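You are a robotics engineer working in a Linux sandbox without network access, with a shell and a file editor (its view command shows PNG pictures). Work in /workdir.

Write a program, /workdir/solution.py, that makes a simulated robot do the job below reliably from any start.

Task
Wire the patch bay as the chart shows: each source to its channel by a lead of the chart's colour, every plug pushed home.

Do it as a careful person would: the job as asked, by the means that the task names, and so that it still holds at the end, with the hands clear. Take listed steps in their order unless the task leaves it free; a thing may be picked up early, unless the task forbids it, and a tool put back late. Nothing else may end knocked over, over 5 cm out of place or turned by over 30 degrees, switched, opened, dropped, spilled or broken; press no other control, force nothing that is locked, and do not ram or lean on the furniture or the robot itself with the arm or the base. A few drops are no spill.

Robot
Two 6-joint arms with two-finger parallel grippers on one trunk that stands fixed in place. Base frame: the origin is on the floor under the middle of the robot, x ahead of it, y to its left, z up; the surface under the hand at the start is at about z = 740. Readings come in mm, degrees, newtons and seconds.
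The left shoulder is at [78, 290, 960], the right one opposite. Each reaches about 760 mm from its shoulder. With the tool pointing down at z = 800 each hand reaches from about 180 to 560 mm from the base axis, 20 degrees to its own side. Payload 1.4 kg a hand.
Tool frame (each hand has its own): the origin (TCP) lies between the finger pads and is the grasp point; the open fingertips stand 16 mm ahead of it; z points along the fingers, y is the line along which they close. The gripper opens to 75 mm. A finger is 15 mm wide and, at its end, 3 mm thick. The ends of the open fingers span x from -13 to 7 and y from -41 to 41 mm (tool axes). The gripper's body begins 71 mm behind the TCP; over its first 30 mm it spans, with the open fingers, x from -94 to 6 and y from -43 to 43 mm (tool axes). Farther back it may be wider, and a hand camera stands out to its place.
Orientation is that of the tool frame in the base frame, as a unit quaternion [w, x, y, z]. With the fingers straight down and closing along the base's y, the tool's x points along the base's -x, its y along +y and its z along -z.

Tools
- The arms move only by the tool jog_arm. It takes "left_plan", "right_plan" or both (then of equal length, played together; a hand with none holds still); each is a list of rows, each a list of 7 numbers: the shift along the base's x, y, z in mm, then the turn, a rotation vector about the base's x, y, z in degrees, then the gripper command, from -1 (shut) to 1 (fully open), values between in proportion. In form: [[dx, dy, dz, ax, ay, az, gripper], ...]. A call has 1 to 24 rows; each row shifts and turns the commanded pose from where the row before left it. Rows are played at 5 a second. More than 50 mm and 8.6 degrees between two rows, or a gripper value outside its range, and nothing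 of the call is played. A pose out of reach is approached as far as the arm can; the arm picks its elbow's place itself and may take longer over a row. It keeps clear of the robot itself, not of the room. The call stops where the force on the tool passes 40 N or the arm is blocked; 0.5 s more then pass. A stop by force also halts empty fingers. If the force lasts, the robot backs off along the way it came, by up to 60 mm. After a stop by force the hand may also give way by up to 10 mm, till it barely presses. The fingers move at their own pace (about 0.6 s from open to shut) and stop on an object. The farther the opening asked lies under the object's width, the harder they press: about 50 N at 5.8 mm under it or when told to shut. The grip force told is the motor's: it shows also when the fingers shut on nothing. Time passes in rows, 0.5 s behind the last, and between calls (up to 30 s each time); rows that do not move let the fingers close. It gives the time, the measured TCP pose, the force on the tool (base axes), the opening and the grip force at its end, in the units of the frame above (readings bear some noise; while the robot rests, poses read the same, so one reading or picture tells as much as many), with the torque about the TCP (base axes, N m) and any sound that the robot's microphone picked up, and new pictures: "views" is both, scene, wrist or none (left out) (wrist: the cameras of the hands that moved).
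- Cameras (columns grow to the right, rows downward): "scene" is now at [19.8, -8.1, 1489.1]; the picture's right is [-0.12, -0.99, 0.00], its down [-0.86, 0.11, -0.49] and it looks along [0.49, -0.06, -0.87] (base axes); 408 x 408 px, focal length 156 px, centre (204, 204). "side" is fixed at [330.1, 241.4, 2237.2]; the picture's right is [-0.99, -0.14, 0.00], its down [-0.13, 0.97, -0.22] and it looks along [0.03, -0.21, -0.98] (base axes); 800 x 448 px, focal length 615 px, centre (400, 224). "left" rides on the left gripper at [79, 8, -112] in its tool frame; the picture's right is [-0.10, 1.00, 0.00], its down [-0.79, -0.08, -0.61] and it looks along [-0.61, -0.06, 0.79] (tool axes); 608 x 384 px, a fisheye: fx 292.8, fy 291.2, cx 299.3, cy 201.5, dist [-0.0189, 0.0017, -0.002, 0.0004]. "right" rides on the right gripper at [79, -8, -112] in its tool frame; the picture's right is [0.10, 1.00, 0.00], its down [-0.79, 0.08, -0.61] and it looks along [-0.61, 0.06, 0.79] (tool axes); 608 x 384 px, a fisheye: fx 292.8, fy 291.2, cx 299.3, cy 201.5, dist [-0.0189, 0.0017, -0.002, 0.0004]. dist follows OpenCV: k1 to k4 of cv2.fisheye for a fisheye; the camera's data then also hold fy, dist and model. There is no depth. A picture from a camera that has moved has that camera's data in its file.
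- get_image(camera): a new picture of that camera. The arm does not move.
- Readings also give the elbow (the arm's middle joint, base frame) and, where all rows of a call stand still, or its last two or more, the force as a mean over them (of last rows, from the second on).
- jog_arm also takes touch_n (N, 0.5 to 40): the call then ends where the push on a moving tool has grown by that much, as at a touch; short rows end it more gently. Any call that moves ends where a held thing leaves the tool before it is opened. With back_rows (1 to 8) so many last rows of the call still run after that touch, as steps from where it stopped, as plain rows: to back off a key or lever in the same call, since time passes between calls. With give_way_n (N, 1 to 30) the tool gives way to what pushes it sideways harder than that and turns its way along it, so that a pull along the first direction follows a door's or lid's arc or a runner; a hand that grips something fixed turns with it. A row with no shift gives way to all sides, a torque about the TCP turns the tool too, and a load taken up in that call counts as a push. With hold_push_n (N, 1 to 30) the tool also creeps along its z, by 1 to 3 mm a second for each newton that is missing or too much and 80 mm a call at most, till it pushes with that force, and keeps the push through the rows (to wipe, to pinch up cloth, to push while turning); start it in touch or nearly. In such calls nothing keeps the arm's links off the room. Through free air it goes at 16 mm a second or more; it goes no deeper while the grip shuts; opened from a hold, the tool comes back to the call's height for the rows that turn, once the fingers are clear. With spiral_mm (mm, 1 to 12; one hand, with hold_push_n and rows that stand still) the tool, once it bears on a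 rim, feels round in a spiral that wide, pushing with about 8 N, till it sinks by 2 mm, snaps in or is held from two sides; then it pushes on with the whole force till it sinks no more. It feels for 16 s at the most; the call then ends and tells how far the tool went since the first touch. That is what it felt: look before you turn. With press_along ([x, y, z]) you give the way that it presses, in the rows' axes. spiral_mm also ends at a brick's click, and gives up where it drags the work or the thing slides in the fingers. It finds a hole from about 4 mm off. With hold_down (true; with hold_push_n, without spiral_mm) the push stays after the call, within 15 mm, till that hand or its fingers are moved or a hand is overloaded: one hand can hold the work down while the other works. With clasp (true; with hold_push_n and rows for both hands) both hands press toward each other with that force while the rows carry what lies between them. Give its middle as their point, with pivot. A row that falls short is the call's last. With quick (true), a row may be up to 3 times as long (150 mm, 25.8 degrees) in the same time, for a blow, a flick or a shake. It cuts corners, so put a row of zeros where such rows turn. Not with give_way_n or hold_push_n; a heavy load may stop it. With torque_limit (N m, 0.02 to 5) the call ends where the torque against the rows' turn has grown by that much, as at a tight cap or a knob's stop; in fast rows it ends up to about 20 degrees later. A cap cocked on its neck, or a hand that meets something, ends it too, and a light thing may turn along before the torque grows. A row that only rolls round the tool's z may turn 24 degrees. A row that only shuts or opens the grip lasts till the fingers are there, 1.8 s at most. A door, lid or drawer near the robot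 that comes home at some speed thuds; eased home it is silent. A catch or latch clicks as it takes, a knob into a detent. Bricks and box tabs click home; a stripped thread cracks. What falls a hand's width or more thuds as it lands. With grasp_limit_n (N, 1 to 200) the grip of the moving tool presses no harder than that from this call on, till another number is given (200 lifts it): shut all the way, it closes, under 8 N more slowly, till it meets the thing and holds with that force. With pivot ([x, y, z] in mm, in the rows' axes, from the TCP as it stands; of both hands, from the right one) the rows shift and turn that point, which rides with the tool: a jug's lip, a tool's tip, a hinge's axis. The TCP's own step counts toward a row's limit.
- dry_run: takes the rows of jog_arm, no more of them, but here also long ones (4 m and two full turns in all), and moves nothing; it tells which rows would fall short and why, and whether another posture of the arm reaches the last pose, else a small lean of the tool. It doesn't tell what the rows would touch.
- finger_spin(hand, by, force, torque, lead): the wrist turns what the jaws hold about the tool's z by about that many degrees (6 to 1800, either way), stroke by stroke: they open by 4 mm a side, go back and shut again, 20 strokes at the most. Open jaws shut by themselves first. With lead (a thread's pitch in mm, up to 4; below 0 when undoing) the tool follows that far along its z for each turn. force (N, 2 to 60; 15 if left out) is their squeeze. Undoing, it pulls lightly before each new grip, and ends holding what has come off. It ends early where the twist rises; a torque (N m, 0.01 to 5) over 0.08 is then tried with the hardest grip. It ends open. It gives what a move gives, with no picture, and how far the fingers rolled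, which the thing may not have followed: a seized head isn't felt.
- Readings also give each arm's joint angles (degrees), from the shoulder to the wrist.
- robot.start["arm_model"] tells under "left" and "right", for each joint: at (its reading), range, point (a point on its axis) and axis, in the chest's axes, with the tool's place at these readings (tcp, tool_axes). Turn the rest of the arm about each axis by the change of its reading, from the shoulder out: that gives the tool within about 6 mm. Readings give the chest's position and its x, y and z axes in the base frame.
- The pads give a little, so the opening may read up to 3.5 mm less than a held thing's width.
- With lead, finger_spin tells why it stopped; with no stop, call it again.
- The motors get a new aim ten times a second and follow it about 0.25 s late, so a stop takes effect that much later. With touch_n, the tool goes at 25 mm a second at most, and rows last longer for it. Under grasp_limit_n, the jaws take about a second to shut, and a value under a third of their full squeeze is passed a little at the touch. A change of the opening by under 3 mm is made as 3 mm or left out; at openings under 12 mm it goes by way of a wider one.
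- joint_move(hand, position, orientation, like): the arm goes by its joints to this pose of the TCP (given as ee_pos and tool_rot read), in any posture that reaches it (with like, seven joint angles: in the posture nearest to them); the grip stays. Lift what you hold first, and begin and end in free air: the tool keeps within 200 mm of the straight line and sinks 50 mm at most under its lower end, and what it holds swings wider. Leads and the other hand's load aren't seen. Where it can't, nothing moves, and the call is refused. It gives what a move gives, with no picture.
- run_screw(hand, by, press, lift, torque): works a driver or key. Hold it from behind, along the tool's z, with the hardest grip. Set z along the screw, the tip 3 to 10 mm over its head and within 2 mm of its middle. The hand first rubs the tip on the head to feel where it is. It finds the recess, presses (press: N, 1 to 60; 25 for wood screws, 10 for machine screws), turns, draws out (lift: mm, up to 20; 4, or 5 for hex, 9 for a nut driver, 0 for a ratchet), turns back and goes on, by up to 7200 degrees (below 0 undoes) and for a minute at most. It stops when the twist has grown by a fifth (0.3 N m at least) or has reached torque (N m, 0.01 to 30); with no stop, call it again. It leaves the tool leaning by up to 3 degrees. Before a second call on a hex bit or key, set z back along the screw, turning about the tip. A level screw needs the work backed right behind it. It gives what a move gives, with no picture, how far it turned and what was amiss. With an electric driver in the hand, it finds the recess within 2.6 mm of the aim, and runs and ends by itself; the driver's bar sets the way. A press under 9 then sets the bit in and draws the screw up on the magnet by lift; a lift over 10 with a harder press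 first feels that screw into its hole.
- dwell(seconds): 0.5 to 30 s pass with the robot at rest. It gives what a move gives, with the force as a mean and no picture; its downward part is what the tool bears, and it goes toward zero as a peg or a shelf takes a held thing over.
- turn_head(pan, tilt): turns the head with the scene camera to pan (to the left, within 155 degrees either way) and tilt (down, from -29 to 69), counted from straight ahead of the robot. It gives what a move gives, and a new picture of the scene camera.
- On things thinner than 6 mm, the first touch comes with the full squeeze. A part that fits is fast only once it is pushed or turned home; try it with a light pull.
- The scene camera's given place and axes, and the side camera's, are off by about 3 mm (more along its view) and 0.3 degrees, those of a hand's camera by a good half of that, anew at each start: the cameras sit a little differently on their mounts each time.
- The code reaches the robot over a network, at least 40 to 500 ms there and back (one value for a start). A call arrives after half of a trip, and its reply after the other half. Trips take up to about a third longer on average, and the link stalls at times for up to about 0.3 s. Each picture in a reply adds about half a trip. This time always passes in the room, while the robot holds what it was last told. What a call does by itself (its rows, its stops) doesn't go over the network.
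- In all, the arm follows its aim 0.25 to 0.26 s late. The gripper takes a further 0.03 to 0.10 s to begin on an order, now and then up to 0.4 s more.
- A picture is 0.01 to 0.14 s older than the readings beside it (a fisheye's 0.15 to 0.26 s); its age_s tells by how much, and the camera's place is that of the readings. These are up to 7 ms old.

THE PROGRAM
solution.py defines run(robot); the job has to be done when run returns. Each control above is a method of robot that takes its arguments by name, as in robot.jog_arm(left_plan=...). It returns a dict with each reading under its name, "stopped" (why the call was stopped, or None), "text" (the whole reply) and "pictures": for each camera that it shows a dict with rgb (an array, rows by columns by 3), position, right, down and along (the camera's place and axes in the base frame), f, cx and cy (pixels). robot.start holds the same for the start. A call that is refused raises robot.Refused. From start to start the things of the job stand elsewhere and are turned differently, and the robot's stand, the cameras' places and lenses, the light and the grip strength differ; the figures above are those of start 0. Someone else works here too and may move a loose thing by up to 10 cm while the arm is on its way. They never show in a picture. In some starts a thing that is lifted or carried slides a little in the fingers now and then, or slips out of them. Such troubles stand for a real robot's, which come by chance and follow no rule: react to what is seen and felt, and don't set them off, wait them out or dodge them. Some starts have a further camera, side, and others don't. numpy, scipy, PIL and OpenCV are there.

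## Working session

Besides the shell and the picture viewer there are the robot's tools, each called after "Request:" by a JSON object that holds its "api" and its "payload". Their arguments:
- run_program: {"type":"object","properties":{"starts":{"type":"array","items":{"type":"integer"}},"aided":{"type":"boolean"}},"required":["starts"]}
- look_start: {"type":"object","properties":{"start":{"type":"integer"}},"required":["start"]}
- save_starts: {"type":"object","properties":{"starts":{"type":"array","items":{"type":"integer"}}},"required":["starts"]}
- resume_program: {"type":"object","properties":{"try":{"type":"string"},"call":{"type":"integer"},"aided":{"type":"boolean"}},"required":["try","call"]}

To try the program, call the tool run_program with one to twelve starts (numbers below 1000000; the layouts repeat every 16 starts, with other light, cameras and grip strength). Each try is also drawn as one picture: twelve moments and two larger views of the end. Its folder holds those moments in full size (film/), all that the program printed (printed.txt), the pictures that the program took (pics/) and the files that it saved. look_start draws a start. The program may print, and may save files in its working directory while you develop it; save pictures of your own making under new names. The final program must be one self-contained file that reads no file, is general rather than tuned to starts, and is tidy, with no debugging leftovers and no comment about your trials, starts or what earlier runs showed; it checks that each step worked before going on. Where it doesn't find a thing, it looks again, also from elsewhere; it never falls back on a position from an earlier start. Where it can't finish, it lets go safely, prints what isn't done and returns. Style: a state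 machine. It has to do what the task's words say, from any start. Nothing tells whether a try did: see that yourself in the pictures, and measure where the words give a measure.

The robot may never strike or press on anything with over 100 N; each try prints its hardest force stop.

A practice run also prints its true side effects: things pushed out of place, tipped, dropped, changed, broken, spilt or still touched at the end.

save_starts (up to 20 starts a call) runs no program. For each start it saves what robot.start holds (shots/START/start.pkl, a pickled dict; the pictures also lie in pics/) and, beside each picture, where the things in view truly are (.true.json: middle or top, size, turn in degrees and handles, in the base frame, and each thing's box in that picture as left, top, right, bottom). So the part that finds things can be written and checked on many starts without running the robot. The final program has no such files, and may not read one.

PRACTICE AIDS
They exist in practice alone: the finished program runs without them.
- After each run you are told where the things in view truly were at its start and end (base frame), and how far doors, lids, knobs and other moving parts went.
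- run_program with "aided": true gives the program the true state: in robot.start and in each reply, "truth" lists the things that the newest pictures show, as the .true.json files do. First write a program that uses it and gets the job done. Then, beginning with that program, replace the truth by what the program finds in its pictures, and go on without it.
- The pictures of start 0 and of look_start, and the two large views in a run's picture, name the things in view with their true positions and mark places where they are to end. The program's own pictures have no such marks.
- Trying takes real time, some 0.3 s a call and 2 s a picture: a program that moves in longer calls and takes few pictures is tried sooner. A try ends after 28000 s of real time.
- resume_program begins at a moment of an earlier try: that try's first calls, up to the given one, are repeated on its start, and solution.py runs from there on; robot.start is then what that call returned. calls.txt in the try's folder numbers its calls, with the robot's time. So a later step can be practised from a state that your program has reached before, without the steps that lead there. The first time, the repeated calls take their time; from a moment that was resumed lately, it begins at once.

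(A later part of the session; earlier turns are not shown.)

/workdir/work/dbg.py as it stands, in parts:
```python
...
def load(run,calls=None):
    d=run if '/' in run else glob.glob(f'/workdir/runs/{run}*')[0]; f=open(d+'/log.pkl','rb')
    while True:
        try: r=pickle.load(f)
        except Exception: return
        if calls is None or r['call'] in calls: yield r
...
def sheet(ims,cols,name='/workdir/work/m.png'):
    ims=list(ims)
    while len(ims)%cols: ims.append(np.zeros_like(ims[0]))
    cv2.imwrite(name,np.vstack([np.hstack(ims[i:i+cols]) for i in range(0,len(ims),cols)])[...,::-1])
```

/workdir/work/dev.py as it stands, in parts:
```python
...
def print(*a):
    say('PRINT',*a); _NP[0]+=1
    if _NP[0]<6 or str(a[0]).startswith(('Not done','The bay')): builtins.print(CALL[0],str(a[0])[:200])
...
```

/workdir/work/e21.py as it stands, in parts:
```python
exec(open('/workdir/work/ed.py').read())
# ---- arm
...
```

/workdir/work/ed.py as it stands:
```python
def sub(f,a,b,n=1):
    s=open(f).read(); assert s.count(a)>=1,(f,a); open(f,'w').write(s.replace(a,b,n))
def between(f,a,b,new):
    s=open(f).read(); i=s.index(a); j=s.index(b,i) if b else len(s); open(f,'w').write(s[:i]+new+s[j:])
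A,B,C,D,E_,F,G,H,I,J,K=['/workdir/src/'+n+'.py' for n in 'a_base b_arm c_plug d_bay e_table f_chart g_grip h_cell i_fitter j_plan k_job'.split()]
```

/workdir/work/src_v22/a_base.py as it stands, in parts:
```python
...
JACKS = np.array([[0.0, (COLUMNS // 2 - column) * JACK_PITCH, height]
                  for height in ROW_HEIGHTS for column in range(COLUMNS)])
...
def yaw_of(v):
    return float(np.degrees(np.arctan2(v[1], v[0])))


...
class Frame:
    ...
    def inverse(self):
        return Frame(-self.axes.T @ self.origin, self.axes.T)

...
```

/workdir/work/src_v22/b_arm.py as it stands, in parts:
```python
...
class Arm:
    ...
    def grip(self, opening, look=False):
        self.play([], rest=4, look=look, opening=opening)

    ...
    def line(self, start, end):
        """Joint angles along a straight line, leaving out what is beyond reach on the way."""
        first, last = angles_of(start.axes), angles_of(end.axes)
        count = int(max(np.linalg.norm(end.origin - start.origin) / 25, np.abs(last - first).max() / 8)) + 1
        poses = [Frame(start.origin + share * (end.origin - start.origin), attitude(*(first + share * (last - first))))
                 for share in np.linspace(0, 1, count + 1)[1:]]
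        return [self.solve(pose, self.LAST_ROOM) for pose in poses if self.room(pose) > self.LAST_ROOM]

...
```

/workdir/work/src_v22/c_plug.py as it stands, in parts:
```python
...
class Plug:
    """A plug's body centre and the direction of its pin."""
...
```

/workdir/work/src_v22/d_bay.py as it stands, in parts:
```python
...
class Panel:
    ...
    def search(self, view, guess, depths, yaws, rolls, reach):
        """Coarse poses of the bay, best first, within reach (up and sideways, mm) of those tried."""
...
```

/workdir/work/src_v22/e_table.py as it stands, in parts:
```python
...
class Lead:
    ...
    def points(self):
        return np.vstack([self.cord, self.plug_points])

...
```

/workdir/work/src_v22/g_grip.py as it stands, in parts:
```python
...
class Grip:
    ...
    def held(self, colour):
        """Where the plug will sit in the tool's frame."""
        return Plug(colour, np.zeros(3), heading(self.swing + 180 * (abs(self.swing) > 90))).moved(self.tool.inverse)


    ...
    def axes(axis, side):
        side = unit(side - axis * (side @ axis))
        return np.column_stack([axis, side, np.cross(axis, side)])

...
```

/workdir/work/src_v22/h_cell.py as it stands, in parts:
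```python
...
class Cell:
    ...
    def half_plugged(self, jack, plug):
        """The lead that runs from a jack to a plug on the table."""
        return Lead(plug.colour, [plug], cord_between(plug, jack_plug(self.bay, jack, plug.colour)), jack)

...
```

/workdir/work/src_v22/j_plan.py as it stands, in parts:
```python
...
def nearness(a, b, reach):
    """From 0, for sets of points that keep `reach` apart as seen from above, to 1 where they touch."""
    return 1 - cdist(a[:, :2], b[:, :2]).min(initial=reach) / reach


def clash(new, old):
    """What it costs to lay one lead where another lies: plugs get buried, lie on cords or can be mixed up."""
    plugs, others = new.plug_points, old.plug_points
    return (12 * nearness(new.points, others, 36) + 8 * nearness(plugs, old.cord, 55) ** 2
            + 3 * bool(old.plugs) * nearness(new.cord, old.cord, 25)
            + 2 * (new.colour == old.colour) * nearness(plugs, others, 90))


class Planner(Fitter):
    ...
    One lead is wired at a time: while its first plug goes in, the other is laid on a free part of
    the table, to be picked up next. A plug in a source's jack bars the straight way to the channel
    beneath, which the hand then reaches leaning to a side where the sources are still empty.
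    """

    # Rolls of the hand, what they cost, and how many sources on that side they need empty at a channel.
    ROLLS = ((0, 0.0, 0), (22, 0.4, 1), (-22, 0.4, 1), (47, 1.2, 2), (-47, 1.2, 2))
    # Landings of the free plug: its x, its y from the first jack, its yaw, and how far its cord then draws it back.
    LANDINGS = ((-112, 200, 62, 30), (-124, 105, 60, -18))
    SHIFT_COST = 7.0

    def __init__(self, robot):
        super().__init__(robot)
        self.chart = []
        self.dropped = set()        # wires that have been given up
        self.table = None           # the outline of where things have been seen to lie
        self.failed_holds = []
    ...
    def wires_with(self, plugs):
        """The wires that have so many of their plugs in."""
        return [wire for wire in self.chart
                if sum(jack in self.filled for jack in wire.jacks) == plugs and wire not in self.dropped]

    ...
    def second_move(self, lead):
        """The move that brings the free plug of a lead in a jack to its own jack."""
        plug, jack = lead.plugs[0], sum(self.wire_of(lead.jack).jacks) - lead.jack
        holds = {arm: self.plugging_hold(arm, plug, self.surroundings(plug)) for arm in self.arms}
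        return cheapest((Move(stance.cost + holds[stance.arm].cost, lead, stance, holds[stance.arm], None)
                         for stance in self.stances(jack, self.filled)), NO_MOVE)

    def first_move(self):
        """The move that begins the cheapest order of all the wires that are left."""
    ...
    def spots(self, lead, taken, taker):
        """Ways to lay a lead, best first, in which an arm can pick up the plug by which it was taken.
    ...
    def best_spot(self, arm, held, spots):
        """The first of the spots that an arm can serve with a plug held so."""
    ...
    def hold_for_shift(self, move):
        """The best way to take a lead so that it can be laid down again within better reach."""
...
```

```bash
cd /workdir && cat > work/t61.py <<'E'
import re,glob,sys,numpy as np
np.set_printoptions(precision=1,suppress=True,linewidth=200)
FR=np.array([0.48, 1.1, 0.88, 0.8, 0.64, 0.54])
rows=[]
for f in sorted(glob.glob('runs/02[02]_*/out.txt')):
    for l in open(f):
        m=re.match(r'\[(\d+) \d+s\]\s+([lr]) (\S+) \[(.*?)\] \[(.*?)\] lag \[(.*?)\] F \[(.*?)\] w ([\d.]+)',l)
        if m and m[3].endswith('follow') and not re.search('shut_at|put_down|hold_bay',m[3]):
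            rows.append((f[5:-8],int(m[1]),m[2],m[3],np.array(m[6].split(),float),np.array(m[7].split(','),float),float(m[8])))
ok=[r for r in rows if not (r[0]=='022_start161' and r[1]>135) and not (r[0]=='022_start172' and r[1]>111)]
L=np.array([np.abs(r[4]) for r in ok]); F=np.array([np.linalg.norm(r[5]) for r in ok])
print(len(ok))
for p in (50,90,99,99.9,100): print(p,np.percentile(L,p,axis=0),np.percentile(F,p).round(1))
for r in ok:
    if np.linalg.norm(r[5])>11 or (np.abs(r[4])/FR).max()>7: print(r[:4],r[4],r[5],r[6])
E
python3 work/t61.py | cut -c1-200 | head -60
```

```text
3924
50 [0.4 1.1 0.9 0.9 0.7 0.6] 3.9
90 [0.7 1.8 1.8 1.9 1.3 1.1] 7.0
99 [1.2 2.8 4.3 3.9 2.4 2.1] 9.8
99.9 [ 1.7  4.1 10.4  6.1  3.4  2.8] 15.2
100 [37.2 19.2 21.9  9.3  4.3  3.3] 19.2
('020_start0', 55, 'r', 'pick_state/pick/move/follow') [ 0.5  2.4  0.2 -2.2  0.6  0.1] [-1.3 -6.5 13.6] 27.8
('020_start0', 110, 'l', 'pick_state/pick/move/follow') [ 0.5  2.1 -1.1 -2.2  1.2 -0.5] [-4.3  7.8  8.3] 28.1
('020_start0', 247, 'r', 'pick/travel/move/follow') [ 0.7 -2.9  8.3 -5.4  1.8  1.7] [ 0.7 -1.4  1.1] 36.2
('020_start0', 261, 'r', 'look_from/travel/move/follow') [  1.2   5.3 -13.1   8.5   3.4  -0.2] [-7.1  1.  -2.4] 12.4
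('020_start11', 414, 'r', 'carry_state/carry/move/follow') [-0.4  2.4 -7.1  4.5  1.6  0.4] [ 2.9 -1.7  3.7] 11.7
('020_start12', 111, 'l', 'pick_state/pick/move/follow') [-0.3  2.5 -1.1 -3.2  0.7  0.4] [-7.6  6.9 13. ] 27.8
('020_start12', 125, 'l', 'pick_state/pick/move/follow') [-0.2  2.5 -1.1 -3.2 -0.3 -0.2] [-5.7  5.5 11. ] 27.8
('020_start12', 236, 'l', 'pick_state/pick/move/follow') [ 0.3  2.1  0.4 -2.2  1.6  0.6] [-2.6  4.1 13.4] 31.7
('020_start12', 355, 'r', 'pick_state/pick/move/follow') [-0.2  2.6  0.8 -3.9 -0.8  1. ] [-4.9  2.9 14.8] 28.1
('020_start12', 370, 'r', 'pick_state/pick/move/follow') [-0.5  2.9  0.1 -2.5 -0.8 -0.2] [-4.7  3.2 10.3] 31.8
('020_start12', 385, 'r', 'pick_state/pick/move/follow') [-0.4  2.8  0.2 -2.8 -1.4 -0.2] [-4.2  1.3 11.6] 31.7
('020_start3', 307, 'l', 'pick_state/pick/move/follow') [ 0.2  1.   1.2 -3.1  1.8  0.2] [-1.6  2.1 11.5] 27.9
('020_start3', 488, 'r', 'pick/travel/move/follow') [ 0.6 -3.5 10.5 -6.1  1.1  0.7] [ 0.  -0.6  1.7] 31.9
('020_start3', 490, 'r', 'pick_state/pick/move/follow') [ 0.5 -1.1  1.9 -5.7  3.6 -1.7] [ 2.6 -3.8  9.1] 32.3
('020_start3', 494, 'r', 'carry_state/carry/move/follow') [ 1.1  1.3 -8.3  6.1  2.2  1.1] [-1.9 -0.1 -3.8] 12.0
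('020_start3', 495, 'r', 'carry_state/carry/move/follow') [ 0.9  3.2 -9.   4.8  1.5  0.8] [-3.1 -2.  -5.3] 12.0
('020_start3', 496, 'r', 'carry_state/carry/move/follow') [  0.7   4.  -10.4   4.   -0.2   0.3] [-4.1 -6.9 -3.5] 12.0
('020_start3', 622, 'l', 'pick_state/pick/move/follow') [ 0.8  2.   0.5 -2.6  0.6  0.8] [-3.6 -1.7 11.2] 28.1
('020_start7', 56, 'l', 'pick_state/pick/move/follow') [ 0.4  2.2 -1.  -2.4  0.6  0.4] [-4.2  9.2  8.6] 27.9
('020_start7', 136, 'l', 'pick_state/pick/move/follow') [ 0.6  2.2  0.3 -2.4  0.7  0.2] [-6.3  6.5 16.9] 27.2
('020_start7', 459, 'r', 'shift_state/carry/move/follow') [ 37.2 -19.2  21.9  -5.6  -0.1  -0. ] [ 0.6 -0.5  0.9] 0.0
('020_start7', 557, 'l', 'pick_state/pick/move/follow') [ 0.2  2.3 -0.2 -2.2 -1.5 -1.3] [-7.5 -0.3 14.6] 28.0
('022_start164', 213, 'r', 'look_from/travel/move/follow') [ 0.1  3.  -7.1  4.8  1.7  0.7] [-6.3 -6.2 -2.6] 0.0
('022_start164', 231, 'r', 'recover_state/follow') [ 0.5 -1.7 -6.   9.3  1.2  0.7] [-0.8 -0.9 -3.2] 31.5
('022_start164', 232, 'r', 'step_aside/travel/move/follow') [ 1.6  2.9 -5.9  5.9  2.4  0.9] [-3.4  3.4 -4.2] 31.5
('022_start164', 240, 'r', 'look_from/travel/move/follow') [ -0.6   8.6 -14.    8.5  -1.    0.1] [-6.3 -5.9 -3.2] 0.0
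('022_start164', 465, 'r', 'shift_state/lay/move/follow') [ 0.9  2.2 -2.7  2.1 -0.2 -0.4] [-5.6 -9.5  0.9] 12.2
('022_start170', 648, 'l', 'shift_state/carry/move/follow') [ 0.5  3.8 -7.7  3.2  0.8 -1.5] [-5.8  7.5 -5.5] 12.2
('022_start173', 265, 'l', 'pick_state/pick/follow') [ 0.2  2.  -2.1  1.4  0.7  0.2] [-4.2 10.3  0.6] 12.3
('022_start174', 344, 'l', 'look_from/travel/move/follow') [-0.   4.9 -9.3  6.7 -0.8 -1.1] [-6.6  2.1 -2.5] 0.0
('022_start174', 356, 'l', 'recover_state/follow') [ 0.5 -2.4  8.7 -4.9  1.8  0.1] [-6.1  0.1  1.1] 28.0
```

```bash
cd /workdir && cat work/t37.py; ls runs | grep -E "^02[02]" | tr '\n' ' '; cat src/d_bay.py
```

```text
exec(open('/workdir/work/dbg.py').read())
CH=[Wire((a,b),c) for a,b,c in ((0,10,'red'),(1,12,'red'),(2,9,'red'),(3,14,'blue'),(4,11,'blue'),(5,16,'blue'),(6,13,'yellow'),(7,17,'yellow'),(8,15,'yellow'))]
_m.TableTop=type('TableTop',(),{})
def mk(s):
    _m.Wire=collections.namedtuple("Wire", "source channel colour")
    run=glob.glob(f'/workdir/runs/01[01]_start{s}')[0]; o=state(run); c=object.__new__(Planner); c.__dict__.update(o.__dict__); _m.Wire=Wire
    c.left.fellow,c.right.fellow=c.right,c.left; c.chart=CH; c.dropped=set(); c.failed_holds=[]; c.known_stances={}; c.filled={}; c.failed_stances=collections.Counter()
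    c.leads=[Lead(col,[Plug(col,*p,0.9) for p in ps],cord) for col,ps,cord in pickle.load(open(f'/workdir/work/leads{s}.pkl','rb'))]
    c.leads=[l for l in c.leads if len(l.plugs)==2 or len(l.cord)>12]
    c.note_table(); return c
def jn(j): return 'UL'[j//9]+str(j%9+1)
def sn(s): return jn(s.jack)+s.arm.hand[0]+('%+d'%s.roll if s.roll else '')
def plot(c,lab):
    im=np.full((230,540,3),235,np.uint8); P=lambda p:np.round(c.bay.inverse(p)[...,[1,0]]*-0.5+[280,110]).astype(np.int32)
    cv2.fillPoly(im,[P(c.bay([(0,214,0),(110,214,0),(110,-214,0),(0,-214,0)]))],(120,120,120))
    h=c.table.points[c.table.vertices]; cv2.polylines(im,[P(np.c_[h,0*h[:,0]])],True,(180,180,180))
    for l in c.leads+c.loops:
        col=dict(red=(220,0,0),blue=(0,60,255),yellow=(200,160,0))[l.colour]; cv2.polylines(im,[P(l.cord)],False,col,1,cv2.LINE_AA)
        for p in l.plugs: cv2.line(im,P(p.centre-17*p.axis).tolist(),P(p.centre+17*p.axis).tolist(),col,5); cv2.line(im,P(p.centre).tolist(),P(p.tip).tolist(),(0,0,0),1)
    cv2.putText(im,lab,(150,20),0,0.5,(0,0,0),1); return im
if __name__=='__main__':
 ims=[]
 for s in map(int,sys.argv[1:]):
  c=mk(s); out=[]; t=time.time(); first=plot(c,'start %d'%s); total=None
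  if len(sys.argv)==2: print(' '.join(sn(x)+':%.1f'%x.cost for j in range(18) for x in c.stances(j,())))
  for n in range(23):
    half=[l for l in c.leads if l.jack is not None]
    if not half and not c.wires_with(0): break
    m=c.second_move(half[0]) if half else c.first_move()
    total=total or m.cost
    if m.lead is None: out.append('NOMOVE'); break
    j=m.stance.jack; loc='?'
    if m.lead.plugs:
      loc='(%d,%d)'%tuple(c.bay.inverse(m.lead.plugs[0].centre)[:2])
      if m.hold.grip is None:
        h=c.hold_for_shift(m)
        if h.grip is None or not np.isfinite(h.cost): out.append('STUCK'+loc); break
        cost,laid=c.best_spot(h.arm,h.grip.held('red'),c.spots(m.lead,h.plug,m.stance.arm)); c.leads.remove(m.lead)
        if len(laid.plugs)==1: laid.plugs+=[p for p in m.lead.plugs if p is not h.plug]
        c.leads.append(laid)
        out.append('SHIFT %s%s %s(%d,%d,%d) c%.1f->(%d,%d,%d)'%(m.lead.colour[0],loc,h.arm.hand[0],h.grip.tilt,h.grip.roll,h.grip.swing,h.cost,*c.bay.inverse(laid.plugs[0].centre)[:2],laid.plugs[0].yaw)); continue
      c.leads.remove(m.lead)
    c.filled[j]=m.lead.colour; g=m.hold.grip; g='[%d,%d]'%(g.roll,g.swing) if g and g.cost>1 else ''
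    if m.landing:
        p=m.landing; h=c.half_plugged(j,Plug(p.colour,p.centre-(34 if abs(c.bay.inverse(p.centre)[1]-JACKS[j,1])>150 else -14)*p.axis,p.axis)); cl=sum(clash(h,o) for o in c.leads+c.loops); c.leads.append(h)
        out.append('| %s%s %s>%d%s'%(loc,g,sn(m.stance),c.bay.inverse(p.centre)[1],'!%.1f'%cl if cl>0.5 else ''))
    else: out.append(g+sn(m.stance))
    if len(sys.argv)==2: ims.append(plot(c,out[-1]))
  print(s,'%.0fs total %.1f'%(time.time()-t,total),' '.join(out),flush=True); ims.append(first)
 sheet(ims,3)
020_start0 020_start11 020_start12 020_start3 020_start5 020_start7 022_start161 022_start162 022_start164 022_start165 022_start166 022_start168 022_start169 022_start170 022_start172 022_start173 022_start174 022_start175 

# ---------------------------------------------------------------------------
# The patch bay
# ---------------------------------------------------------------------------

def correlation(image, mask, template, least):
    """Normalised correlation of a template with the unmasked pixels; zero where under `least` of its contrast shows."""
    ones, template = np.ones_like(template), template - template.mean()
    count, a, aa, b, bb, ab = (cv2.matchTemplate(mask * weight, factor, cv2.TM_CCORR) for weight, factor in (
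        (1, ones), (image, ones), (image ** 2, ones), (1, template), (1, template ** 2), (image, template)))
    count = np.maximum(count, 1)
    aa, bb = aa - a * a / count, bb - b * b / count
    return (bb > least * np.sum(template ** 2)) * (ab - a * b / count) / np.sqrt(np.maximum(aa * bb, 1e-6))


class Panel:
    """The look of the bay's front, by which the bay's pose is found in a picture.

    At first it is a drawing of the jacks; later it is put together from pictures, so that the
    labels serve as well when the jacks are filled.
    """

    LEFT, TOP = 212, 98             # bay coordinates of the first pixel; a pixel is 1 mm
    SHAPE = (92, 425)

    def __init__(self):
        points = self.grid(0, 0)
        distance = np.linalg.norm(points[:, :, None] - JACKS, axis=-1).min(-1)
        self.texture = np.clip((distance - JACK_RING_RADIUS) / 2 + 0.5, 0, 1).astype(np.float32)
        self.patches = [(int(self.TOP - z) - 11, int(self.LEFT - y) - 13, 23, 27) for _, y, z in JACKS]

    def grid(self, rows, columns, step=1):
        """Bay coordinates of the texture's pixels and of so many more all round."""
        y, z = np.meshgrid(self.LEFT - np.arange(-columns, self.SHAPE[1] + columns, step),
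                           self.TOP - np.arange(-rows, self.SHAPE[0] + rows, step))
        return np.stack([0.0 * y, y, z], -1)

    def learn(self, sightings):
        """Make the texture from views and the bay's pose in each, preferring the closest."""
        total, weights = 0.0, 1e-12
        for view, bay in sightings:
            points = bay(self.grid(0, 0))
            uv, ray = view.project(points), points - view.camera.origin
            weight = view.clear(uv) * (100 * (ray @ bay.axes[:, 0]) / np.sum(ray * ray, -1)) ** 6
            shade = sample(view.layer("grey"), uv)
            total, weights = total + weight * shade / np.median(shade[weight > 0]), weights + weight
        self.texture = (total / weights).astype(np.float32)
        self.patches = self.patches[:len(JACKS)] + [
            (row, int(self.LEFT - y) + start, 15, 17)
            for y in JACKS[:COLUMNS, 1] for row in (2, 76) for start in (-21, -8, 5)]

    def search(self, view, guess, depths, yaws, rolls, reach):
        """Coarse poses of the bay, best first, within reach (up and sideways, mm) of those tried."""
        def detail(image):
            image = np.log(np.maximum(image, 0) + 0.15 * np.median(image) + 1e-3)
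            return np.clip(cv2.GaussianBlur(image, (0, 0), 1.2) - cv2.GaussianBlur(image, (0, 0), 4), -0.3, 0.3)

        template, points, found = detail(self.texture[::3, ::3].copy()), self.grid(*reach, step=3), []
        for depth, yaw, roll in itertools.product(depths, yaws, rolls):
            bay = guess.nudged(depth * guess.axes[:, 0], guess.axes @ [roll, 0, yaw])
            image = detail(sample(view.layer("grey"), view.project(bay(points))))
            _, score, _, (column, row) = cv2.minMaxLoc(cv2.matchTemplate(image, template, cv2.TM_CCOEFF_NORMED))
            found.append((score, bay.nudged(bay.axes @ [0, reach[1] - 3 * column, reach[0] - 3 * row])))
        return [bay for _, bay in sorted(found, key=lambda item: -item[0])]

    def matches(self, view, bay, reach, least=0.5):
        """The patches' middles in the bay's frame, the pixels where they show, and their numbers."""
        uv = view.project(bay(self.grid(reach, reach)))
        image = sample(view.layer("grey"), uv) / 100 - 1
        mask = np.float32(view.clear(uv) & (sample(view.layer("coloured"), uv) < 0.5))
        points, seen, numbers = [], [], []
        for number, (row, column, height, width) in enumerate(self.patches):
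            window = np.s_[row:row + height + 2 * reach, column:column + width + 2 * reach]
            score = correlation(image[window], mask[window], self.texture[row:row + height, column:column + width], least)
            _, best, _, (x, y) = cv2.minMaxLoc(score)
            if best < 0.8 or min(x, y) == 0 or max(x, y) == 2 * reach or not score[y - 1:y + 2, x - 1:x + 2].all():
                continue
            fine = [(a - c) / min(2 * (a - 2 * b + c), -1e-6) for a, b, c in (score[y, x - 1:x + 2], score[y - 1:y + 2, x])]
            point = np.array([0.0, self.LEFT - column - (width - 1) / 2, self.TOP - row - (height - 1) / 2])
            points.append(point)
            seen.append(point - [0, x + fine[0] - reach, y + fine[1] - reach])
            numbers.append(number)
        return np.reshape(points, (-1, 3)), view.project(bay(np.reshape(seen, (-1, 3)))), np.array(numbers, int)

    def fit(self, view, guess, spread=(15.0, 2.0)):
        """The bay's pose near a guess (within a spread of mm and degrees), and the numbers of the patches that agree."""
        x, eye, prior = np.zeros(6), view.camera.origin, np.repeat(spread, 3) ** -2
        for reach, scale in ((9, 2.0), (5, 0.7), (3, 0.35)):
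            points, uv, numbers = self.matches(view, guess.nudged(x[:3], x[3:], eye), reach)
            if len(points) < 2:
                return guess, numbers[:0]
            for widening in (4, 2, 1, 1):
                steps = x + np.vstack([np.zeros(6), 0.05 * np.eye(6)])
                pixels = np.array([view.project(guess.nudged(step[:3], step[3:], eye)(points)) for step in steps])
                error, slope = uv - pixels[0], (pixels[1:] - pixels[0]).reshape(6, -1).T / 0.05
                trust = np.repeat(1 / (1 + np.sum(error ** 2, -1) / (scale * widening) ** 2), 2) / 0.35 ** 2
                x = x + np.linalg.solve(slope.T @ (slope * trust[:, None]) + np.diag(prior),
                                        slope.T @ (trust * error.ravel()) - prior * x)
        bay = guess.nudged(x[:3], x[3:], eye)
        return bay, numbers[np.linalg.norm(uv - view.project(bay(points)), axis=-1) < 0.9]

    def best_fit(self, view, guesses):
        return max((self.fit(view, guess) for guess in guesses), key=lambda result: len(result[1]))

    def track(self, view, guess):
        """The bay's pose close to a guess, and how many patches agree with it."""
        bay, agreeing = self.fit(view, guess, (5.0, 1.5))
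        if len(agreeing) < 15:
            other, more = self.best_fit(view, self.search(view, guess, (-10, 0, 10), (-3, 0, 3), (-3, 0, 3), (18, 18))[:3])
            if len(more) > len(agreeing) + 4:
                return other, len(more)
        return bay, len(agreeing)

    def locate(self, view, guess):
        """The same where the bay may have been pushed aside."""
        bay, count = self.track(view, guess)
        if count < 20:
            wider = self.search(view, guess, range(-105, 106, 15), range(-20, 21, 5), (-2, 0, 2), (24, 135))
            bay = self.best_fit(view, [bay] + wider[:6])[0]
        bay, agreeing = self.best_fit(view, [bay.nudged(columns * JACK_PITCH * bay.axes[:, 1]) for columns in (0, -1, 1, -2, 2)])
        return bay, len(agreeing)


def jack_plug(bay, jack, colour, depth=PIN_LENGTH):
    """A plug in line with a jack, its tip so far in."""
    return Plug(colour, bay(JACKS[jack] + [depth - PIN_LENGTH - PLUG_HALF, 0, 0]), bay.axes[:, 0])


def jack_name(jack):
    return f"source {jack + 1}" if jack < COLUMNS else f"channel {jack - COLUMNS + 1}"


def upright(bay):
    """The nearest pose in which the bay stands on the table."""
    middle = bay([0, 0, 60])
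    return Frame([middle[0], middle[1], TABLE_Z], turn([0, 0, yaw_of(bay.axes[:, 1]) - 90]))


def calibrate(arms, sightings, bay):
    """Set the arms' joint offsets so that all sightings (arm, joints, bay seen from the tool) agree.

    Gives the bay's pose and how far the sightings still differ, in mm.
    """
    def unpack(x):
        return bay.nudged([x[0], x[1], 0], [0, 0, x[2]]), dict(zip(arms, x[3:].reshape(-1, 6)))

    def residuals(x):
        true, offsets = unpack(x)
        rows = [x[3:] / np.tile([1.0, 0.7, 0.7, 2.0, 2.0, 2.0], len(arms))]
        for arm, joints, seen in sightings:
            error = true.inverse @ arm.chain.pose(joints + offsets[arm]) @ seen
            rows += [error([0, 0, 50]) / 3 - [0, 0, 50 / 3], turn_vector(error.axes) / 0.6]
        return np.concatenate(rows)

    result = least_squares(residuals, np.zeros(3 + 6 * len(arms)), loss="soft_l1", f_scale=2.0)
    bay, offsets = unpack(result.x)
    for arm in arms:
        arm.offsets = offsets[arm]
    misses = result.fun[6 * len(arms):].reshape(-1, 6)[:, :3] * 3
    return bay, np.linalg.norm(misses, axis=1)
```

```bash
cd /workdir && cat > work/t62.py <<'E'
import re,glob,numpy as np,collections
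np.set_printoptions(precision=0,suppress=True,linewidth=200)
D=collections.defaultdict(list)
for f in sorted(glob.glob('runs/02[02]_*/out.txt')):
    if '161' in f or '172' in f: continue
    land=None
    for l in open(f):
        m=re.search(r'MOVE ([UL])(\d)([lr])([+-]\d+) \w+ \w+ (SHIFT)?.*land \((-?\d+),(-?\d+),(-?\d+)\)',l)
        if m: land=None if m[5] else (m[1],int(m[2]),m[3],int(m[4]),np.array([m[6],m[7],m[8]],float))
        m=re.search(r"MATE (\w+) PLAN \['\((-?\d+),(-?\d+),(-?\d+)\)",l)
        if m and land:
            jy=(5-land[1])*44; side=np.sign(land[4][1]-jy); off=abs(land[4][1]-jy)
            p=np.array(m.groups()[1:],float)
            D[(200 if off>150 else 105,land[0],'own' if (land[2]=='l')==(side>0) else 'far')].append([p[0]-land[4][0],p[0],side*(p[1]-jy),side*p[2]]); land=None
for k in sorted(D):
    a=np.array(D[k]); print(k,len(a),'mean',a.mean(0),'sd',a.std(0),'min',a.min(0),'max',a.max(0))
E
python3 work/t62.py
```

```text
(105, 'L', 'far') 6 mean [ -12. -129.  125.   64.] sd [ 8. 15.  7. 11.] min [ -23. -146.  110.   50.] max [  -3. -109.  132.   83.]
(105, 'L', 'own') 8 mean [  -1. -122.  128.   61.] sd [13. 13.  6.  6.] min [ -16. -140.  122.   53.] max [  20. -103.  142.   71.]
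(105, 'U', 'far') 8 mean [  -2. -119.  112.   68.] sd [10. 16. 17.  9.] min [ -19. -139.   70.   56.] max [ 14. -94. 124.  88.]
(105, 'U', 'own') 8 mean [  -1. -125.  127.   68.] sd [19. 19. 14.  8.] min [ -27. -150.  106.   54.] max [ 32. -92. 153.  81.]
(200, 'L', 'own') 40 mean [ -24. -119.  150.   68.] sd [16. 14. 20.  7.] min [ -58. -149.   71.   57.] max [ 15. -80. 197.  93.]
(200, 'U', 'far') 3 mean [ -30. -134.  149.   70.] sd [11.  5.  1.  4.] min [ -45. -140.  147.   65.] max [ -17. -128.  150.   73.]
(200, 'U', 'own') 16 mean [ -19. -114.  137.   75.] sd [24. 24. 30. 11.] min [ -65. -155.   71.   49.] max [ 29. -61. 186.  97.]
```

```bash
cd /workdir && cp -r src work/src_v23 && cat > work/t63.py <<'E'
exec(open('/workdir/work/dbg.py').read())
RUNS={0:'020_start0',1:'022_start161',2:'022_start162',3:'020_start3',4:'022_start164',5:'022_start165',6:'022_start166',7:'020_start7',8:'022_start168',9:'022_start169',10:'022_start170',11:'020_start11',12:'022_start172',13:'022_start173',14:'022_start174',15:'022_start175'}
def mk(s):
    f=f'/workdir/work/first{s}.pkl'
    if not os.path.exists(f):
        for r in load(RUNS[s]):
            if r['kind']=='state' and r['call']>5:
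                o=pickle.loads(zlib.decompress(r['blob']))
                if o.table is not None: open(f,'wb').write(r['blob']); break
    c=pickle.loads(zlib.decompress(open(f,'rb').read())); c.known_stances={}; return c
def jn(j): return 'UL'[j//9]+str(j%9+1)
def sn(s): return jn(s.jack)+s.arm.hand[0]+('%+d'%s.roll if s.roll else '')
def plot(c,lab):
    im=np.full((230,540,3),235,np.uint8); P=lambda p:np.round(c.bay.inverse(p)[...,[1,0]]*-0.5+[280,110]).astype(np.int32)
    cv2.fillPoly(im,[P(c.bay([(0,214,0),(110,214,0),(110,-214,0),(0,-214,0)]))],(120,120,120))
    h=c.table.points[c.table.vertices]; cv2.polylines(im,[P(np.c_[h,0*h[:,0]])],True,(180,180,180))
    for l in c.leads+c.loops:
        col=dict(red=(220,0,0),blue=(0,60,255),yellow=(200,160,0))[l.colour]; cv2.polylines(im,[P(l.cord)],False,col,1,cv2.LINE_AA)
        for p in l.plugs: cv2.line(im,P(p.centre-17*p.axis).tolist(),P(p.centre+17*p.axis).tolist(),col,5); cv2.line(im,P(p.centre).tolist(),P(p.tip).tolist(),(0,0,0),1)
    cv2.putText(im,lab,(150,20),0,0.5,(0,0,0),1); return im
def dist(a,bs): return min([cdist(a[:,:2],b[:,:2]).min(initial=999) for b in bs]+[999])
def simulate(s,ims,each=False):
  c=mk(s); out=[]; t=time.time(); first=plot(c,'layout %d bay %d,%d,%d'%(s,*c.bay.origin[:2],yaw_of(c.bay.axes[:,0]))); total=None
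  for n in range(25):
    half=[l for l in c.leads if l.jack is not None]
    if not half and not c.wires_with(0): break
    m=c.second_move(half[0]) if half else c.first_move()
    total=total or m.cost
    if m.lead is None: out.append('NOMOVE'); break
    j=m.stance.jack; loc='?'
    if m.lead.plugs:
      loc='(%d,%d)'%tuple(c.bay.inverse(m.lead.plugs[0].centre)[:2])
      if m.hold.grip is None:
        h=c.hold_for_shift(m)
        if h.grip is None or not np.isfinite(h.cost): out.append('STUCK'+loc); break
        cost,laid=c.best_spot(h.arm,h.grip.held('red'),c.spots(m.lead,h.plug,m.stance.arm)); c.leads.remove(m.lead)
        if len(laid.plugs)==1: laid.plugs+=[p for p in m.lead.plugs if p is not h.plug]
        d=dist(laid.plug_points,[o.cord for o in c.loops])
        c.leads.append(laid)
        out.append('SHIFT%s%s%s->(%d,%d)%s'%(m.lead.colour[0],loc,h.arm.hand[0],*c.bay.inverse(laid.plugs[0].centre)[:2],'@%d'%d if d<60 else '')); continue
      c.leads.remove(m.lead)
    c.filled[j]=m.lead.colour; g=m.hold.grip; g='[%d,%d]'%(g.roll,g.swing) if g and g.cost>1 else ''
    if m.landing:
        p=m.landing; h=c.half_plugged(j,Plug(p.colour,p.centre-(60 if abs(c.bay.inverse(p.centre)[1]-JACKS[j,1])>150 else -20)*p.axis,p.axis))
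        d=dist(h.plug_points,[o.cord for o in c.loops]); e=dist(h.plug_points,[o.points for o in c.leads]); e2=dist(h.cord,[o.plug_points for o in c.leads]); c.leads.append(h)
        out.append('|%s%s%s>%d%s%s%s'%(loc,g,sn(m.stance),c.bay.inverse(h.plugs[0].centre)[1],' LOOP%d'%d if d<60 else '',' LEAD%d'%e if e<30 else '',' OVER%d'%e2 if e2<20 else ''))
    else: out.append(g+sn(m.stance))
    if each: ims.append(plot(c,out[-1]))
  print(s,'%.0fs total %.1f'%(time.time()-t,total),' '.join(out),flush=True); ims.append(first)
if __name__=='__main__':
  ims=[]
  for s in map(int,sys.argv[1:]): simulate(s,ims,len(sys.argv)==2)
  sheet(ims,3)
E
python3 - <<'E'
exec(open('work/ed.py').read())
sub(J,"((-112, 200, 62, 30), (-124, 105, 60, -18))","((-112, 200, 62, 56), (-124, 105, 60, -22))")
sub(J,"""    plugs, others = new.plug_points, old.plug_points
    return (12 * nearness(new.points, others, 36) + 8 * nearness(plugs, old.cord, 55) ** 2
            + 3 * bool(old.plugs) * nearness(new.cord, old.cord, 25)
            + 2""","""    plugs, others = new.plug_points, old.plug_points
    if not old.plugs:
        return 16 * nearness(plugs, old.cord, 70) ** 2      # fingers that reach under a finished wire catch it
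    return (12 * nearness(new.points, others, 36) + 8 * nearness(plugs, old.cord, 55) ** 2
            + 3 * nearness(new.cord, old.cord, 25) + 2""")
E
sed -n 20,34p src/j_plan.py; (timeout 560 python3 work/t63.py 0 1 2 3 4 5 6 7 > work/o1.txt 2>&1 &) ; timeout 560 python3 work/t63.py 8 9 10 11 12 13 14 15 > work/o2.txt 2>&1; sleep 10; cat work/o1.txt work/o2.txt
```

```text
def clash(new, old):
    """What it costs to lay one lead where another lies: plugs get buried, lie on cords or can be mixed up."""
    plugs, others = new.plug_points, old.plug_points
    if not old.plugs:
        return 16 * nearness(plugs, old.cord, 70) ** 2      # fingers that reach under a finished wire catch it
    return (12 * nearness(new.points, others, 36) + 8 * nearness(plugs, old.cord, 55) ** 2
            + 3 * nearness(new.cord, old.cord, 25) + 2 * (new.colour == old.colour) * nearness(plugs, others, 90))


class Planner(Fitter):
    """Chooses the next move.

    One lead is wired at a time: while its first plug goes in, the other is laid on a free part of
0 15s total 24.3 |(-107,89)U4r>-78 L6l |(-65,290)L5l>147 U7r |(154,-326)L4r+47>166 U2r |(-154,277)L3l>235 U5r |(-172,-208)U3r>210 L1l |(8,324)L2l-47>279 U1l |(94,-289)L8r>-279 U6r |(-54,-296)[0,-30]L7r+47>-235 U9r SHIFTy(170,297)l->(-115,300)@3 |(-115,300)U8r>-279 L9r+47
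1 17s total 33.8 |(-67,-85)L8r>15 U6r |(209,291)[7,30]L7l>59 U9r |(-161,168)L6l-47>103 U4r |(-66,336)L5l>147 U7r |(58,-294)U5r>147 L3r |(-37,182)L4l-47>191 U2r |(134,-276)U3r>210 L1l SHIFTr(-190,-231)r->(-135,210)@3 |(-135,210)L2l-47>279 U1l |(-95,-245)[0,-40]U8r>-254 LOOP59 L9r+47
2 21s total 32.2 |(-92,50)L6r>78 U4r |(-187,174)L5l>147 U7r |(-131,-186)[0,-30]L4r-47>166 U2r |(-190,281)L3l>235 U5r |(-84,-277)[0,-30]L7r+47>-235 U9r SHIFTr(154,-291)r->(-115,-330)@3 |(-115,-330)U3r>210 L1l |(-11,307)L2l-47>279 U1l |(36,-330)L8r>-279 U6r SHIFTy(131,314)l->(-115,300)@3 |(-115,300)U8r>-279 L9r+47
3 15s total 23.7 |(-112,90)L6r>78 U4r |(-159,-152)L4r+47>-103 LOOP55 U2l |(-54,258)L5l>-122 U7l |(-138,268)L3l>235 U5r |(-53,-295)L7r+47>-235 U9r |(137,-312)U3r>210 L1l |(19,294)L2l-47>279 U1l |(65,-284)L8r>-279 U6r SHIFTy(185,285)l->(-115,300)@3 |(-115,300)L9r+47>-323 U8r
4 18s total 47.3 |(-99,-2)L3r>-59 U5r |(-21,342)L5l-47>147 LOOP52 LEAD15 U7r |(-99,172)L4l>166 U2r |(-178,277)U4l>191 LOOP46 L6r |(-171,-194)U3r>210 L1l |(-116,-186)L7r+47>-235 U9r |(10,-298)L8r>-279 U6r SHIFTr(123,-315)r->(-115,390)@3 |(-115,390)L2l-47>279 U1l SHIFTy(134,312)l->(-115,300)@3 |(-115,300)U8r>-279 L9r+47
5 15s total 32.1 |(128,-335)[-7,-40]U1r+47>53 L2l |(-152,-37)U4r>-103 L6l |(-152,-238)L4r+47>-103 LOOP55 U2l |(-38,298)L5l>-122 U7l |(-111,-244)L7r+47>-235 U9r |(-135,259)L3l>235 LOOP39 U5r |(48,316)L1l-47>323 U3l |(26,-314)L8r>-279 U6r SHIFTy(260,300)l->(-114,269)@3 |(-114,269)L9r+47>-323 U8r
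6 18s total 39.0 |(-10,304)U7l-47>59 L5r |(-77,115)L6r>78 U4r |(-76,248)L3l>235 U5r |(147,-313)[-7,-30]L4r-47>191 U2r |(-76,-163)[0,-30]U3r>235 L1l |(-21,-289)[0,-30]L7r+47>-235 U9r |(64,284)L2l-47>279 U1r+22 |(61,-331)[-7,-30]L8r>-279 U6r SHIFTy(201,305)l->(-115,360)@3 |(-115,360)U8r>-279 L9r+47
7 18s total 35.7 |(-122,67)L3r>-59 U5l |(-73,-214)L4r>-103 U2l |(-66,306)L5l-47>-122 U7l |(122,-318)L6r>-191 U4l |(-192,205)U6l>-166 L8l |(43,-317)L7r+47>-235 U9r SHIFTr(173,-283)r->(-135,-270)@3 |(-135,-270)L1l>323 U3l |(60,338)L2l-47>279 U1l SHIFTy(259,311)l->(-115,270)@3 |(-115,270)L9r+47>-323 U8r
8 15s total 33.3 |(-56,117)L6r>78 U4r |(-107,256)L5l>122 U7r |(-157,-174)L4r+47>166 LEAD12 OVER12 U2r |(-76,-332)[0,-30]L7r+47>-235 U9r |(19,-296)L8r>-279 U6r |(-188,181)L3l>235 U5r |(134,-304)U3r>210 L1l SHIFTy(141,313)l->(-115,360)@3 |(-115,360)U8r>-279 L9r+47 |(5,309)L2l-47>279 U1l
9 21s total 38.0 |(-38,-44)U4r>-78 L6r |(-138,258)[0,30]L5r>-122 U7r |(-61,162)L3l>235 U5r SHIFTr(-186,-185)r->(-135,210)@4 |(-135,210)L4l-47>191 U2r |(88,-343)U6r>-191 LEAD5 OVER3 L8r |(-13,-321)L7r+47>-235 LEAD2 OVER3 U9r SHIFTy(140,326)l->(-115,390)@3 |(-115,390)U8r>-279 LEAD3 OVER4 L9r+47 |(178,-296)[-14,-30]U3r>235 L1l |(68,288)L2l-47>279 U1l
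10 18s total 37.1 |(-117,81)L6r>78 U4r |(-65,-155)L4r+47>-103 LOOP55 U2l |(-7,291)L5l>-122 U7r |(-80,-284)L7r+47>-210 U9r |(20,-290)L8r>-279 U6r |(-103,251)L3l>235 U5r SHIFTr(134,-342)r->(-135,-240)@3 |(-135,-240)L1l>323 U3l |(49,307)L2l-47>279 U1l SHIFTy(160,290)l->(-115,270)@3 |(-115,270)U8r>-279 L9r+47
11 17s total 31.9 |(-100,26)U4r>-78 L6r |(-86,174)U6l-22>103 LOOP55 L8r-22 |(103,330)L5l>147 U7r |(-108,-195)L4r-47>191 U2r |(38,-295)[0,-30]L7r+47>-235 U9r |(-71,299)[7,30]L9r+47>-298 U8r |(119,-307)[-7,-30]L3r>235 U5r SHIFTr(243,-289)r->(-115,-270)@3 |(-115,-270)U3r>235 L1l |(34,305)L2l-47>279 U1l
12 18s total 33.0 |(-107,35)U6r>-166 L8l |(52,-304)U8r>-279 L9r |(-82,275)L7l>59 U9r |(-154,246)L6l-47>103 U4r |(133,295)L5l>147 U7r |(125,-293)U5r>122 L3r SHIFTr(171,-302)r->(-115,180)@3 |(-115,180)L4l-47>191 U2r SHIFTr(-65,-308)r->(-115,-270)@3 |(-115,-270)L1l>323 U3l |(46,300)L2l-47>279 U1l
13 19s total 39.4 |(-129,-22)L3r>-59 U5l |(-136,172)L5l-47>147 LOOP52 U7r |(-65,-183)L4r>166 U2r |(149,-315)L6r>-191 U4l |(-142,286)U6l>-166 L8l SHIFTr(272,-296)r->(-115,-209)@4 |(-115,-209)L1l>323 U3l |(39,295)L2l-47>279 U1l SHIFTy(160,344)l->(-114,269)@3 |(-114,269)L7r+47>-235 U9r |(-10,-328)L9r+47>-298 U8r
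14 15s total 32.4 |(-84,-78)L8r>15 U6r |(-79,215)[7,30]L7r>59 U9r |(-146,211)L6l-47>103 U4r |(123,296)L5l>147 U7r |(70,-365)U5r>147 L3r SHIFTr(168,-309)r->(-115,210)@3 |(-115,210)L4l-47>191 U2r |(-125,-225)[0,-30]U3r>210 L1l |(-30,-349)[0,-40]U8r>-279 L9r+47 |(13,294)L2l-47>279 U1l
15 17s total 36.4 |(-85,56)U4r>-78 L6l |(70,358)L5l>147 LEAD23 U7r |(-86,183)L4l-47>191 U2r |(-177,304)L3l>235 U5r |(-169,-185)U3r>210 L1l |(-37,-238)L7r+47>-210 U9r |(59,-313)L8r>-279 U6r SHIFTy(-18,302)l->(-114,299)@3 |(-114,299)U8r>-279 L9r+47 SHIFTr(239,-293)r->(-115,269)@3 |(-115,269)L2l-47>279 U1l
```

```bash
cd /workdir && cat > work/t64.py <<'E'
__name__='x'
exec(open('/workdir/work/t63.py').read())
ims=[]
for s in range(16):
    c=mk(s); ims.append(plot(c,'layout %d bay %d,%d,%d n=%d'%(s,*c.bay.origin[:2],yaw_of(c.bay.axes[:,0]),len(c.leads))))
sheet(ims,3)
E
python3 work/t64.py
```

```text
(no output)
```

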